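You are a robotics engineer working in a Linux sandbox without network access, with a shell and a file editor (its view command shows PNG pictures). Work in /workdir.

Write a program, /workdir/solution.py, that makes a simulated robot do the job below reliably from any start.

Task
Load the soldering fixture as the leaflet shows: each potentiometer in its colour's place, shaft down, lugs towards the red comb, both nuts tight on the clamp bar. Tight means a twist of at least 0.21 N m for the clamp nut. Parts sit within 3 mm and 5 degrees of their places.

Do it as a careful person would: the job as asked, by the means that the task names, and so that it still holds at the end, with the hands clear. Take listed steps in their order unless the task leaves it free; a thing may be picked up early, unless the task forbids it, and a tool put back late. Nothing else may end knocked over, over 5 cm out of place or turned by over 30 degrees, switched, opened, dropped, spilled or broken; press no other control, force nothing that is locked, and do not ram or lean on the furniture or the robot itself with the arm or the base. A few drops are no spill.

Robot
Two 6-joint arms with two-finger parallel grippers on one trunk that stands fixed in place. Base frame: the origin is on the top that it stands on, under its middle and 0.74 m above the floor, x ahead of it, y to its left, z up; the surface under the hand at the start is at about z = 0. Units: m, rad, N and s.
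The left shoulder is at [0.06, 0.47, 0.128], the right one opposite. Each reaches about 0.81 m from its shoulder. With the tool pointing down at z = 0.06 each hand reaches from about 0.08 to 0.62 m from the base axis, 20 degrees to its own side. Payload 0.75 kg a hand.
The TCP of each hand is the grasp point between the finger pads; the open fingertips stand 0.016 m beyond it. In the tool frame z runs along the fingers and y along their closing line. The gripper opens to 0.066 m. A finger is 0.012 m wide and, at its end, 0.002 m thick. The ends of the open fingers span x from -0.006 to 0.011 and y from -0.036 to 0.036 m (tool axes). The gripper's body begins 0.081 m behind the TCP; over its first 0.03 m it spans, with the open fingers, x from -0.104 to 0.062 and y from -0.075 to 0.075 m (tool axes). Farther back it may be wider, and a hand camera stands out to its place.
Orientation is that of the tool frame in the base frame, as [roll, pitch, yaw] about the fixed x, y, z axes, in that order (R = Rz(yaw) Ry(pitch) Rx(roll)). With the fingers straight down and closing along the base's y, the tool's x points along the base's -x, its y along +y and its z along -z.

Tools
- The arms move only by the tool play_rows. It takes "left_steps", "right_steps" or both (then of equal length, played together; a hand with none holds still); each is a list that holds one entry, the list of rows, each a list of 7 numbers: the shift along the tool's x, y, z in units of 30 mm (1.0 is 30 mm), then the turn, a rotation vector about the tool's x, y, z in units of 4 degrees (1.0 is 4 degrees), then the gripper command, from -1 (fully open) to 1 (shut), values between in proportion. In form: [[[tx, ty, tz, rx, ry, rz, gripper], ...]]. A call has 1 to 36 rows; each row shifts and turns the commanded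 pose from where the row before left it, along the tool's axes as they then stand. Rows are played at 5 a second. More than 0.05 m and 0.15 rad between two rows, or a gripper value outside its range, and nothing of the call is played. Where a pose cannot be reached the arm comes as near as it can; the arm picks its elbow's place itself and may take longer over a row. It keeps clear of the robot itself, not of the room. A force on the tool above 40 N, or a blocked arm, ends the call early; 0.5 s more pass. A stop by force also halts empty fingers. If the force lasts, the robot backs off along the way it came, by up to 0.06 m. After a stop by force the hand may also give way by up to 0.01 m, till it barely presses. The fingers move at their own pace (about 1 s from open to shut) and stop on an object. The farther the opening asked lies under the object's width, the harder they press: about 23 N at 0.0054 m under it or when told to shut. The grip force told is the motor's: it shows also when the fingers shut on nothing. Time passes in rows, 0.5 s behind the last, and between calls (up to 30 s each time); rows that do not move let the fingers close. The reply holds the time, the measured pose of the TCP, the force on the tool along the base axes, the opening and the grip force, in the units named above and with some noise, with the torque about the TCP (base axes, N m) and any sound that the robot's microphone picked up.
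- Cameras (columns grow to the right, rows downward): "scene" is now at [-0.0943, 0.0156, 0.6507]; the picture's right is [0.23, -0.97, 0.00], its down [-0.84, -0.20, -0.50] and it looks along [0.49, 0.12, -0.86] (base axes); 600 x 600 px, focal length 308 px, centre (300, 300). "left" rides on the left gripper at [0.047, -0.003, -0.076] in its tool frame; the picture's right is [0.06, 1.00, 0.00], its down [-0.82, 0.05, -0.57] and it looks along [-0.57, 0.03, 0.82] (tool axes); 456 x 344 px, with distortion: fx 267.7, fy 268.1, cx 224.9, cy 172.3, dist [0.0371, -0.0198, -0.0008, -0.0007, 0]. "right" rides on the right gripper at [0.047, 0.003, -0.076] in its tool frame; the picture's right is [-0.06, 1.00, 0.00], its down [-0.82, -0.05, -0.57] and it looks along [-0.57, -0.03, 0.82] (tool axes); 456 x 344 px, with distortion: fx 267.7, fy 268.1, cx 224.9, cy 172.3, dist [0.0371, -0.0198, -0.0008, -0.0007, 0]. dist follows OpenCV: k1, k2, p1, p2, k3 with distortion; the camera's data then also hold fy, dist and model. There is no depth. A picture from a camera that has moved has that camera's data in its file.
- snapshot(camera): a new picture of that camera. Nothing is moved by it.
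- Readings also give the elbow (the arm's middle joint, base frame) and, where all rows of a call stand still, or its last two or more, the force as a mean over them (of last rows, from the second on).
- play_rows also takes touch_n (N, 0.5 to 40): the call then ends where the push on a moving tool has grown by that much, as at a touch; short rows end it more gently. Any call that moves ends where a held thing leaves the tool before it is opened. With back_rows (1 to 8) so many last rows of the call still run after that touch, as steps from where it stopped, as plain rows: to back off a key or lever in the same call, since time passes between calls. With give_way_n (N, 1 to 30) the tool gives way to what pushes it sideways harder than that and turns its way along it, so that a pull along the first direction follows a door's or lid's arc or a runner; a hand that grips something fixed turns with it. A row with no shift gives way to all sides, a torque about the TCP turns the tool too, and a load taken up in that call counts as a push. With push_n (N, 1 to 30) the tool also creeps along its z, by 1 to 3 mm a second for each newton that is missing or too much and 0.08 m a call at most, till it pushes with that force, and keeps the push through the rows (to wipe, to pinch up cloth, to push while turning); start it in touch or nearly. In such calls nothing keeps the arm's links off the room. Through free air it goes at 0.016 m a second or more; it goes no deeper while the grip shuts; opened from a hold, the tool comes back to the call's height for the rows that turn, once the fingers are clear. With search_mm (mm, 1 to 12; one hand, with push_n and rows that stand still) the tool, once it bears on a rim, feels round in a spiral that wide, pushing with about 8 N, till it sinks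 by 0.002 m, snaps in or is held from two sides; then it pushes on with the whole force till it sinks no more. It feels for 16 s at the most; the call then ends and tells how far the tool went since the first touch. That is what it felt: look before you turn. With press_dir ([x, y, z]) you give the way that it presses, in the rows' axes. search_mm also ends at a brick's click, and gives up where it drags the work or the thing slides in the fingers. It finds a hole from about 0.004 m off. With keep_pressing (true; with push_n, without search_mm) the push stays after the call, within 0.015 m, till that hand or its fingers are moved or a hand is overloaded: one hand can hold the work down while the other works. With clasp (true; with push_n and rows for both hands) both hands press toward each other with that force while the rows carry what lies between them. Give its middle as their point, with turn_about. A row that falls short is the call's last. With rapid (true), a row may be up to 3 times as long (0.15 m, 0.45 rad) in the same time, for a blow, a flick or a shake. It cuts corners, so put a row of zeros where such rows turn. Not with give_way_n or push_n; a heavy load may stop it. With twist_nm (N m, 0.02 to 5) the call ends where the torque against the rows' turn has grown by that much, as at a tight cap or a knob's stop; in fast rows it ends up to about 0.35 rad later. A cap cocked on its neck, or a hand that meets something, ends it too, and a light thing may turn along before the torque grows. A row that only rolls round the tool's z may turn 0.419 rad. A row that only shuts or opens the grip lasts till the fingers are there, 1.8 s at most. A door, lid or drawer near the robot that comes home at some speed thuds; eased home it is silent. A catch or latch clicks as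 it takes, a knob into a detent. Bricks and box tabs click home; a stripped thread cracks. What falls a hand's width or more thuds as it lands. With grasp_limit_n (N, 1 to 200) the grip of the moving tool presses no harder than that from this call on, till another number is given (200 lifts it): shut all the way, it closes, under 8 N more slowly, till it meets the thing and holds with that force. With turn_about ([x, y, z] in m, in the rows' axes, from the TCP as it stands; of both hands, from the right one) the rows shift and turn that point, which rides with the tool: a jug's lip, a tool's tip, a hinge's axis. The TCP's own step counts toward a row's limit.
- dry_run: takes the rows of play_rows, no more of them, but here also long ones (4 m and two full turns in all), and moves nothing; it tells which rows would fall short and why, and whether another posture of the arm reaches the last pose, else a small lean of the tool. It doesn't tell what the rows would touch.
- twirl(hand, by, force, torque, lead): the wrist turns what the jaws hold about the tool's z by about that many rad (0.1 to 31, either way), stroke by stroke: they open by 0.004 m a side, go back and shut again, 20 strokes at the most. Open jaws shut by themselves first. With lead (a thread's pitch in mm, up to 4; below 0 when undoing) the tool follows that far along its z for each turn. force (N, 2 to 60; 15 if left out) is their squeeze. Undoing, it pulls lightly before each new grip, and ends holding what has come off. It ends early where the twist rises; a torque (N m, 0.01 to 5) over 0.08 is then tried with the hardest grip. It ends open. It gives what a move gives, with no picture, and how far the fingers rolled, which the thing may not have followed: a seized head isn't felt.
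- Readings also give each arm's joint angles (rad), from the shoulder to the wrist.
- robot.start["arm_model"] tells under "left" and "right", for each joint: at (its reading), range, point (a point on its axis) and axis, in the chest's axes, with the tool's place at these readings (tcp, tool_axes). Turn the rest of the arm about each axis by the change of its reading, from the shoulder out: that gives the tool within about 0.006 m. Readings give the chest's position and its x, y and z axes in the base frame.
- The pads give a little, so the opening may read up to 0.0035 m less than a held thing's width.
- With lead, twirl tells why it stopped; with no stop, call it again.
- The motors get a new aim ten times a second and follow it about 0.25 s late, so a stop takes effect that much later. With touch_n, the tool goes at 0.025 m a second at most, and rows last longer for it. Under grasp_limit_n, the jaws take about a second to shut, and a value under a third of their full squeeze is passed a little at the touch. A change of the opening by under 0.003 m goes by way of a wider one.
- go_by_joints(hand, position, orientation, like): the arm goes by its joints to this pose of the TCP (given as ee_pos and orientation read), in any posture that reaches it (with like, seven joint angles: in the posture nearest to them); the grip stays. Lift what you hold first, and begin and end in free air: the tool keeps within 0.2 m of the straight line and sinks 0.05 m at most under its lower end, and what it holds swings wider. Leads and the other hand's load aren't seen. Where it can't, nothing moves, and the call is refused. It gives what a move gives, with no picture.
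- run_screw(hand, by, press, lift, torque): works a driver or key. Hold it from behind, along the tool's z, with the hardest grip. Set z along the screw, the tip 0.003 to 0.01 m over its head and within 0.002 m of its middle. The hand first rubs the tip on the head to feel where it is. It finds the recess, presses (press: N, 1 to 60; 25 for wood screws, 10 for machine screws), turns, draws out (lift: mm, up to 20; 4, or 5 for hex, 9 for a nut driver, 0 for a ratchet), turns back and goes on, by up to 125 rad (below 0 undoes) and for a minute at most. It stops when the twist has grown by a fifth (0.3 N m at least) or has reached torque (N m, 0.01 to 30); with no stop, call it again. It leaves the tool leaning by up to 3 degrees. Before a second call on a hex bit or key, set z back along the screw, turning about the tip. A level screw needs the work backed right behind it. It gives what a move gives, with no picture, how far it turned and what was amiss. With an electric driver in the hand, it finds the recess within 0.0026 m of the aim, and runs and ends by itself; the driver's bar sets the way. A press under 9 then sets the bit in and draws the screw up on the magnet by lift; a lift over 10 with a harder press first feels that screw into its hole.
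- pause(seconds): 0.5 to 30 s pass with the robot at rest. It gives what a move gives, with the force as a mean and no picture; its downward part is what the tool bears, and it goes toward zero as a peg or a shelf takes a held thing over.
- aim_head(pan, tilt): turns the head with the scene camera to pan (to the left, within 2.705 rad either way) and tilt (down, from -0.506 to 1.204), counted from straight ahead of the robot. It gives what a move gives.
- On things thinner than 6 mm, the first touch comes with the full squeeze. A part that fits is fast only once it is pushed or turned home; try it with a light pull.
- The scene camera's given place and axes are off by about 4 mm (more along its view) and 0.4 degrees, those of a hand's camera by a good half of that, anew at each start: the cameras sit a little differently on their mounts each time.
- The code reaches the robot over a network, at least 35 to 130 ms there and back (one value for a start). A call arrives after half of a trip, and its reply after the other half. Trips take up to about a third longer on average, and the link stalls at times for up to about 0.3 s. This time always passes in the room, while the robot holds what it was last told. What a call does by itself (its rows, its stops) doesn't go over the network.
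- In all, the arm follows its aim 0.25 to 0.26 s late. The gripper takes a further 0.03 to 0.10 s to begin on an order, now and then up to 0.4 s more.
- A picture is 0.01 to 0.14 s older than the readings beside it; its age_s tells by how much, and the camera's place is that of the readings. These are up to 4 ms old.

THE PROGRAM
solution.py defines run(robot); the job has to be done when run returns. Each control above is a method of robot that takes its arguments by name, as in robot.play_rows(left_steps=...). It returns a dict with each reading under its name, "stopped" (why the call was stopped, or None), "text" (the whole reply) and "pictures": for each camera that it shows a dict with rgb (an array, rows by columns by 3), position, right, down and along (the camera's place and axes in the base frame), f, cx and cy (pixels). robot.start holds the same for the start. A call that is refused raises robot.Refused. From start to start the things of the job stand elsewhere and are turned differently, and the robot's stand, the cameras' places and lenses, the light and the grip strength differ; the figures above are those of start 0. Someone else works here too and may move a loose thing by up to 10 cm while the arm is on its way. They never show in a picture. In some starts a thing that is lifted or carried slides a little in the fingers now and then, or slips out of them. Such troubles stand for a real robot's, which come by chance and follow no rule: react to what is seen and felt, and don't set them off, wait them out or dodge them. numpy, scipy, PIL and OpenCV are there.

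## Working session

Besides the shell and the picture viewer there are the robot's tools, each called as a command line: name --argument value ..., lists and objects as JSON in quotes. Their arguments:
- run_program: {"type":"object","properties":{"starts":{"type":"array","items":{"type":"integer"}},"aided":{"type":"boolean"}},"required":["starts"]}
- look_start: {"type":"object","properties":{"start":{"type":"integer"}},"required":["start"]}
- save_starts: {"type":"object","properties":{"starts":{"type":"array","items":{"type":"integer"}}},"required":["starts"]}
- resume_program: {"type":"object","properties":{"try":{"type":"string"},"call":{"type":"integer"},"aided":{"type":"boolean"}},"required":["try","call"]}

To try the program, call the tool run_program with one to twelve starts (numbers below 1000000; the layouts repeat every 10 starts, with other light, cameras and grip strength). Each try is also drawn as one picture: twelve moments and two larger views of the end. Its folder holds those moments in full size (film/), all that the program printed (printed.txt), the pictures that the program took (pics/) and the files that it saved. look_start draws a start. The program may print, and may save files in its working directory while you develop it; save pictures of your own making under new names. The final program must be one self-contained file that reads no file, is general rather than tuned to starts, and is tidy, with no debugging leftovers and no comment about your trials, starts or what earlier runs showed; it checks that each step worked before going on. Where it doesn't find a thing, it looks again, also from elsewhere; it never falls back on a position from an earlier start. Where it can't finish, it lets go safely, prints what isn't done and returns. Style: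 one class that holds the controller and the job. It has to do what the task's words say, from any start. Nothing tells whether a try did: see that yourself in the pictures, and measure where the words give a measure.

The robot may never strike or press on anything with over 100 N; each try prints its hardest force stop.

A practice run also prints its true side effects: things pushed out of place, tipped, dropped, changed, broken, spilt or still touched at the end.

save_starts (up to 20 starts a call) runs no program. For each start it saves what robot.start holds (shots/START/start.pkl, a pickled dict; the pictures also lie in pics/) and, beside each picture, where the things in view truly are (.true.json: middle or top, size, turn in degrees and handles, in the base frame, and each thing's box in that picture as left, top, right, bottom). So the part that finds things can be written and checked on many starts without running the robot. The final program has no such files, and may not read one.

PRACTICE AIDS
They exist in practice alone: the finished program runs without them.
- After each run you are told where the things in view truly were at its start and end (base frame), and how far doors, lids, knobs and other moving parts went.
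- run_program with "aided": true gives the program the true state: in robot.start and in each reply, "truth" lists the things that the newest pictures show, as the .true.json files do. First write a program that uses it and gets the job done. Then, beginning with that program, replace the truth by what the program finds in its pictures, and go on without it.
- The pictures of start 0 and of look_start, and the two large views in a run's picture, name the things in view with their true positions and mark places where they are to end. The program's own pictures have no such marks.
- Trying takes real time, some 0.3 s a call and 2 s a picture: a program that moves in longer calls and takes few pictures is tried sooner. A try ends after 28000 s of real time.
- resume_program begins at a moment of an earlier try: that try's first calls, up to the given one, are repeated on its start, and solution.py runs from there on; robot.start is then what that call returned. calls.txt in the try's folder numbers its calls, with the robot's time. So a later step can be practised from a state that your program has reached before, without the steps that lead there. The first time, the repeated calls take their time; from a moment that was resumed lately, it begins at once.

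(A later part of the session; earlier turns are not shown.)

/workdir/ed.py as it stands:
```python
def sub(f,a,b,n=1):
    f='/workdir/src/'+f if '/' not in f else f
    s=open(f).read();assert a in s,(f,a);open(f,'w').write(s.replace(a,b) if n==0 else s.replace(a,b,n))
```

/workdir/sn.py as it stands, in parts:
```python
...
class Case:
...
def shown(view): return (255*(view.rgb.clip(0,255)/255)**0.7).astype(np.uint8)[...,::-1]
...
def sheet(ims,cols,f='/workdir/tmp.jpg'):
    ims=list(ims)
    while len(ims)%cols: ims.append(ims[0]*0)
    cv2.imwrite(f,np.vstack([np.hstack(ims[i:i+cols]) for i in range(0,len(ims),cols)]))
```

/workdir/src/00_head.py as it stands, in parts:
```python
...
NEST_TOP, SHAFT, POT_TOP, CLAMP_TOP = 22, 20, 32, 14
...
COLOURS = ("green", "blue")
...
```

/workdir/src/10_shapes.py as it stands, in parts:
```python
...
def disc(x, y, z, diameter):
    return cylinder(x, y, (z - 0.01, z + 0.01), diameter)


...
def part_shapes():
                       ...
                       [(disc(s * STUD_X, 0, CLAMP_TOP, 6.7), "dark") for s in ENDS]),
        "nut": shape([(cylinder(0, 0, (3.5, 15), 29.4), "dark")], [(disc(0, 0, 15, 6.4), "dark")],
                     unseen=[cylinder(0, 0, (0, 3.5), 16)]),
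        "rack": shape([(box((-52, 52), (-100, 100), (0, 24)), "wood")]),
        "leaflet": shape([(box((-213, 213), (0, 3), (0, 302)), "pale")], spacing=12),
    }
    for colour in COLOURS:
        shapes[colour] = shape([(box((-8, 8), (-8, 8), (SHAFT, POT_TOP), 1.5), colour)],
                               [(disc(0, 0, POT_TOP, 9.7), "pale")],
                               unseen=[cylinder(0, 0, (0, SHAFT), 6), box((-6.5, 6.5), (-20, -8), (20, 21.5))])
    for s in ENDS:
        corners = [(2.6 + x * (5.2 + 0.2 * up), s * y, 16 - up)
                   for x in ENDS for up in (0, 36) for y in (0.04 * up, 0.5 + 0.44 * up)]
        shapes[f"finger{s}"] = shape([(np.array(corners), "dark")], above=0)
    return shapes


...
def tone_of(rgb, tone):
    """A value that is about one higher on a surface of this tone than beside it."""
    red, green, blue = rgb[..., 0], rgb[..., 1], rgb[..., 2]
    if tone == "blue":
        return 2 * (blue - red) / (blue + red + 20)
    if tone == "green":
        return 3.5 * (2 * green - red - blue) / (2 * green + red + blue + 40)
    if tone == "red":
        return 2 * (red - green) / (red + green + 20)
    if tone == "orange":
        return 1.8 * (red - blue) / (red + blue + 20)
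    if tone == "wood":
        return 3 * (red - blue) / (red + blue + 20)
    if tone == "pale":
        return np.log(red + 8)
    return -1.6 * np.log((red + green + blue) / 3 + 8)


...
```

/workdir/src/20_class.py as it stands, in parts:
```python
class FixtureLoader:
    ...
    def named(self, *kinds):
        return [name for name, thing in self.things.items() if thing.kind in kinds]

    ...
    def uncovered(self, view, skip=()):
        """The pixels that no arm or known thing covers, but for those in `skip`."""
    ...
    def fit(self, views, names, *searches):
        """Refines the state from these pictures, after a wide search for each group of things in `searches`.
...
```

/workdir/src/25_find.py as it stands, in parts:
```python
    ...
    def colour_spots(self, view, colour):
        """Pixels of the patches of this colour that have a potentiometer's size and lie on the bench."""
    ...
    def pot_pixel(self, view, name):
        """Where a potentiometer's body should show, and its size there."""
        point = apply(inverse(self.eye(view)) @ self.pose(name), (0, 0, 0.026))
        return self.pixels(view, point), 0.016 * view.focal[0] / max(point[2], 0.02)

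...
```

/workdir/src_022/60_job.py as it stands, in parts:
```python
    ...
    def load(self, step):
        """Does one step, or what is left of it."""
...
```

```bash
cd /workdir; python t12.py 0 2 3 > tmp/a.txt & SUBS="[('disc(0, 0, POT_TOP, 9.7), \"pale\")','disc(0, 0, POT_TOP, 10), \"bare \" + colour)'),('    if tone == \"blue\":','    if tone.startswith(\"bare \"):\n        return -tone_of(rgb, tone[5:])\n    if tone == \"blue\":')]" python t12.py 0 2 3 > tmp/b.txt; wait; cat tmp/a.txt; grep -i green tmp/b.txt
```

```text
clamp dark        128 sd 0.21 |    --    --    -- -0.00  0.07
clamp orange     2796 sd 0.23 |    -- -0.47 -0.17 -0.08 -0.06
comb dark         255 sd 0.59 |    --    --    --    --  0.28
comb red         4588 sd 0.50 |    -- -0.25 -0.08 -0.02 -0.04
green green      4411 sd 0.33 |    --  0.40  0.18  0.20  0.16
green pale       3190 sd 0.31 |  0.61  0.40  0.04    --    --
nest dark       10716 sd 0.39 |    --    --  0.02  0.04  0.15
nut dark         2039 sd 0.39 |    --    --  0.25  0.19  0.06
plate dark       9744 sd 0.37 |    --    --  0.47  0.03 -0.10
rack wood        2747 sd 0.34 |    --  0.07  0.16 -0.01    --
('clamp', False, False) 43 [0.78 0.94 0.98]
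('clamp', False, True) 15 [0.96 0.98 0.99]
('comb', False, False) 31 [0.38 0.71 0.91]
('comb', False, True) 9 [0.67 0.71 0.87]
('comb', True, False) 9 [0.78 0.79 0.9 ]
('green', False, False) 154 [0.27 0.71 0.9 ]
('green', True, False) 14 [0.   0.76 0.93]
('nest', False, False) 59 [0.6  0.73 0.9 ]
('nest', False, True) 15 [0.48 0.5  0.62]
('nest', True, False) 6 [0.92 0.92 0.92]
('nut', False, False) 78 [0.25 0.6  0.93]
('nut', False, True) 30 [1. 1. 1.]
('plate', False, False) 78 [0.35 0.75 0.98]
('plate', False, True) 15 [0.98 0.98 0.98]
('rack', False, False) 38 [0.57 0.87 0.97]
('rack', False, True) 15 [0.99 0.99 0.99]
green bare green   3299 sd 0.25 |  0.27  0.06 -0.08    --    --
green green      4399 sd 0.32 |    --  0.33  0.13  0.15  0.12
('green', False, False) 153 [0.27 0.69 0.9 ]
('green', True, False) 14 [0.   0.86 0.96]
```

```bash
cd /workdir; for s in 1 2 3 4 5 6 7 8 9 10; do echo "== $s"; grep -E "trouble" runs/022_start$s/printed.txt | cut -c1-110 | uniq -c | head -12; done; python - <<'E'
import json
d=json.load(open('/workdir/shots/3/pics/000_scene.true.json')) if 0 else None
import glob
f=sorted(glob.glob('/workdir/shots/3/**/*scene*.true.json',recursive=True))[0];d=json.load(open(f))
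x=d if isinstance(d,list) else d.get('things',d)
for t in x:
    if 'potent' in json.dumps(t): print(json.dumps(t)[:330])
E
```

```text
== 1
      1 trouble: the comb does not go down to its seat
      2 trouble: the green part has shifted in the fingers
      1 trouble: the green potentiometer for place 7 did not go in
      1 trouble: a potentiometer was not where it had been seen
      5 trouble: no hand can bring the green potentiometer for place 7 to its place
== 2
      8 trouble: no hand can bring the green potentiometer for place 7 to its place
== 3
      1 trouble: the blue part has shifted in the fingers
      1 trouble: the nest bar does not go down to its seat
      1 trouble: the left arm stopped: stopped in row 13 (left hand): the arm was blocked; the commanded pose is now t
      2 trouble: the left arm stopped: stopped in row 6 (left hand): the force on the tool passed its limit at 50 N (t
      1 trouble: the left arm stopped: stopped in row 6 (left hand): the force on the tool passed its limit at 42 N (t
      1 trouble: the left arm stopped: stopped in row 6 (left hand): the force on the tool passed its limit at 45 N (t
      1 trouble: the left arm stopped: stopped in row 6 (left hand): the force on the tool passed its limit at 43 N (t
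      1 trouble: the left arm stopped: stopped in row 6 (left hand): the arm was blocked; the commanded pose is now th
      1 trouble: the left arm stopped: stopped in row 7 (left hand): the force on the tool passed its limit at 40 N (t
== 4
      1 trouble: the left arm has no clear way
      7 trouble: the left camera has no clear view
== 5
      1 trouble: the comb does not sit right
      7 trouble: no loose comb part is in sight
== 6
      1 trouble: a potentiometer was not where it had been seen
      2 trouble: the blue part has been moved
== 7
      9 trouble: the left arm stopped: out of reach
== 8
== 9
      2 trouble: a potentiometer was not where it had been seen
      1 trouble: the green part has been moved
      7 trouble: no hand can bring the green potentiometer for place 7 to its place
== 10
      1 trouble: the green part has been moved
      1 trouble: the comb does not sit right
      1 trouble: no loose comb part is in sight
      1 trouble: a potentiometer was not where it had been seen
      1 trouble: the blue part met something on its way down
      1 trouble: no loose comb part is in sight
      1 trouble: a potentiometer was not where it had been seen
      2 trouble: no loose comb part is in sight
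{"name": "green potentiometer", "centre": [0.552, 0.407, 0.016], "size": [0.016, 0.028, 0.032], "yaw": 24.0, "tilt": 0, "foot_top_z": [0.0, 0.032], "box": [211, 216, 219, 224]}
{"name": "green potentiometer", "centre": [0.308, 0.35, 0.02], "size": [0.016, 0.028, 0.032], "yaw": 99.0, "tilt": 5, "foot_top_z": [0.003, 0.037], "box": [206, 270, 213, 279]}
{"name": "blue potentiometer", "centre": [0.129, 0.078, 0.016], "size": [0.016, 0.028, 0.032], "yaw": -98.0, "tilt": 0, "foot_top_z": [0.0, 0.032], "box": [282, 329, 289, 341]}
{"name": "green potentiometer", "centre": [0.357, 0.516, 0.016], "size": [0.016, 0.028, 0.032], "yaw": 78.0, "tilt": 0, "foot_top_z": [0.0, 0.032], "box": [162, 254, 170, 263]}
{"name": "blue potentiometer", "centre": [0.381, 0.218, 0.016], "size": [0.016, 0.028, 0.032], "yaw": -108.0, "tilt": 0, "foot_top_z": [0.0, 0.032], "box": [252, 255, 259, 264]}
{"name": "blue potentiometer", "centre": [0.28, 0.299, 0.02], "size": [0.016, 0.028, 0.032], "yaw": -148.0, "tilt": 0, "foot_top_z": [0.004, 0.036], "box": [218, 277, 228, 285]}
{"name": "green potentiometer", "centre": [0.342, 0.291, 0.016], "size": [0.016, 0.028, 0.032], "yaw": -17.0, "tilt": 0, "foot_top_z": [0.0, 0.032], "box": [225, 262, 235, 271]}
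{"name": "blue potentiometer", "centre": [0.133, 0.307, 0.016], "size": [0.016, 0.028, 0.032], "yaw": 105.0, "tilt": 0, "foot_top_z": [0.0, 0.032], "box": [202, 320, 210, 330]}
```

```bash
cd /workdir; python - <<'E'
from ed import sub
sub('10_shapes.py','[(disc(0, 0, POT_TOP, 9.7), "pale")]','[(disc(0, 0, POT_TOP, 10), "not " + colour)]')
sub('10_shapes.py','''    if tone == "blue":''','''    if tone.startswith("not "):
        return -tone_of(rgb, tone[4:])
    if tone == "blue":''')
E
grep -nE "blue 1[0-9]|SURVEY" runs/022_start10/printed.txt | cut -c1-260 | head -12
cat > t21.py <<'E'
from sn import *
ims=[]
for run,n in (('022_start9',54),):
    c=Case(run,n);L,V=c.load();m=L.fit(V,c.names,*c.searches);v=V[0];print(c.stack,m)
    for col in COLOURS: print(col,np.array(L.colour_spots(v,col)),[(k,L.pot_pixel(v,k)[0]) for k in L.named(col)])
    clear=L.uncovered(v,[name for name in L.things if name!='leaflet'])
    im=shown(v).copy();im[clear==0]//=2;ims.append(cv2.resize(im,None,fx=2,fy=2))
sheet(ims,1)
E
python t21.py
```

```text
17:[5 7s] SURVEY {'plate': [293.0, 128.0, -0.0], 'leaflet': [484.0, 130.0, -7.0], 'rack': [282.0, 402.0, 0.0], 'nest': [198.0, -108.0, -0.0], 'comb': [286.0, -280.0, 0.0], 'clamp': [217.0, -199.0, 0.0], 'green 1': [386.0, 312.0, 0.0], 'green 2': [379.0, 174.0,
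222:[147 283s] SURVEY {'plate': [293.0, 128.0, -0.0], 'leaflet': [484.0, 130.0, -7.0], 'rack': [282.0, 404.0, 0.0], 'clamp': [218.0, -199.0, 0.0], 'green 1': [383.0, 309.0, 1.0], 'green 3': [235.0, 538.0, 0.0], 'green 4': [133.0, 345.0, 0.0], 'blue 5': [437.0,
482:[299 543s] SURVEY {'plate': [293.0, 128.0, -0.0], 'leaflet': [484.0, 130.0, -7.0], 'rack': [282.0, 404.0, 0.0], 'clamp': [218.0, -199.0, 0.0], 'nut 9': [371.0, 120.0, 0.0], 'nut 10': [132.0, 80.0, -0.0]}
486:[300 543s] SURVEY {'plate': [293.0, 128.0, -0.0], 'leaflet': [484.0, 130.0, -7.0], 'rack': [282.0, 404.0, 0.0], 'clamp': [218.0, -199.0, 0.0], 'nut 9': [371.0, 120.0, 0.0], 'nut 10': [132.0, 80.0, -0.0]}
522:[322 592s] SURVEY {'plate': [293.0, 128.0, -0.0], 'leaflet': [484.0, 130.0, -7.0], 'rack': [282.0, 404.0, 0.0], 'clamp': [218.0, -199.0, 0.0], 'nut 9': [371.0, 120.0, 0.0], 'nut 10': [132.0, 80.0, -0.0], 'blue 11': [308.0, 65.0, 0.0], 'blue 12': [311.0, 16
527:[324 598s]   fit 112 ['left'] {'blue 11': 0.48} dl 0.00 0.00 0.00 0.00 0.00 0.00
528:[324 598s] identify blue 11 False 292.34 79.21 0.00 0.00 0.00 0.00
535:[328 605s] SURVEY {'plate': [293.0, 128.0, -0.0], 'leaflet': [484.0, 130.0, -7.0], 'rack': [282.0, 404.0, 0.0], 'clamp': [218.0, -199.0, 0.0], 'nut 9': [371.0, 120.0, 0.0], 'nut 10': [132.0, 80.0, -0.0], 'blue 12': [311.0, 168.0, 0.0]}
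540:[330 610s]   fit 116 ['left'] {'blue 12': 0.55} dl 0.00 -0.00 -0.01 0.00 0.00 0.00
541:[330 610s] identify blue 12 True 303.97 173.43 68.46 110.17 -109.96 -31.03
544:[332 616s]   fit 117 ['left'] {'plate': 0.98, 'nest': 0.83, 'green 2': 0.89, 'green 3': 0.83, 'green 4': 0.76, 'blue 5': 0.96, 'blue 7': 0.89, 'blue 8': 1.0, 'blue 12': 0.8} dl -0.00 0.39 -0.68 -0.05 0.04 -0.07
555:[341 632s]   fit 118 ['left'] {'plate': 0.92, 'clamp': 0.33, 'nut 9': 1.0, 'blue 12': 0.56} dl 0.25 -0.01 -0.58 0.03 0.08 -0.18 | in hand 0.04 -0.81 -0.36 0.07 -0.10 0.09
['fetch', 'examine', 'identify', 'identify', 'settle_pot'] {}
green [[254.51  47.81]] [('green 2', array([ 29.65, 306.33])), ('green 3', array([ 14.95, 286.15])), ('green 4', array([ -85.34, -138.52])), ('green 11', array([252.86,  49.65])), ('green 12', array([236.07,  29.52]))]
blue [[164.18 255.96]
 [113.81 259.46]] [('blue 5', array([162.07, 258.95])), ('blue 6', array([115. , 262.8])), ('blue 7', array([-119.78, -116.52])), ('blue 8', array([-104.42,  331.67]))]
```

View /workdir/tmp.jpg

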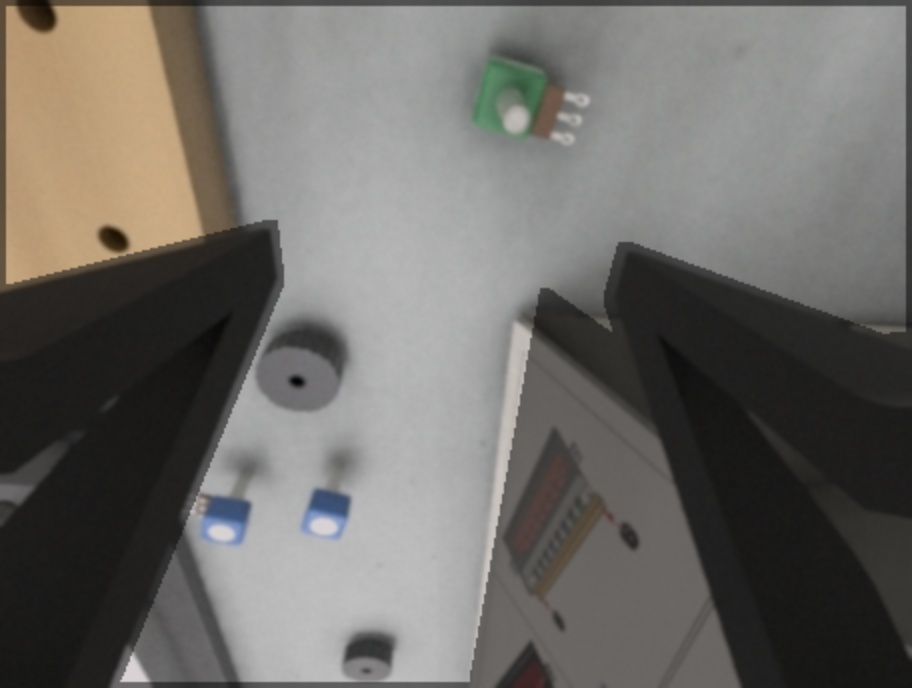

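```bash
cd /workdir; cat > slips.py <<'E'
import pickle,glob,sys,numpy as np
for f in sorted(glob.glob('runs/'+sys.argv[1]+'/log.pkl')):
    try: start,log=pickle.load(open(f,'rb'))
    except Exception: continue
    for h in ('left','right'):
        held=None
        for i,(n,k,r) in enumerate(log):
            if h+'_opening' not in r: continue
            o=r[h+'_opening'];rows=k.get(h+'_steps')
            if rows: shut=rows[0][-1][6]>0.99
            elif held is None: continue
            else: shut=True
            if not shut: held=None;continue
            if held is None and o>0.006: held=(i,r['t'],o,r[h+'_ee_pos'])
            elif held and held[2] and o<0.005:
                print(f[5:-8],h,'call',i+1,'width',held[2],'after',round(r['t']-held[1],1),'s, from',held[3],'at',r[h+'_ee_pos'],str(r['stopped'])[:50]);held=(0,0,0,0)
E
python slips.py '0[12]*'
```

```text
018_start0 left call 80 width 0.0287 after 15.9 s, from [0.1468, 0.0908, 0.0214] at [0.2877, -0.0157, 0.0888] stopped in row 7 (left hand): the held thing left 
022_start3 left call 34 width 0.0153 after 6.2 s, from [0.2876, 0.2961, 0.0424] at [0.1523, 0.1696, 0.0671] None
```

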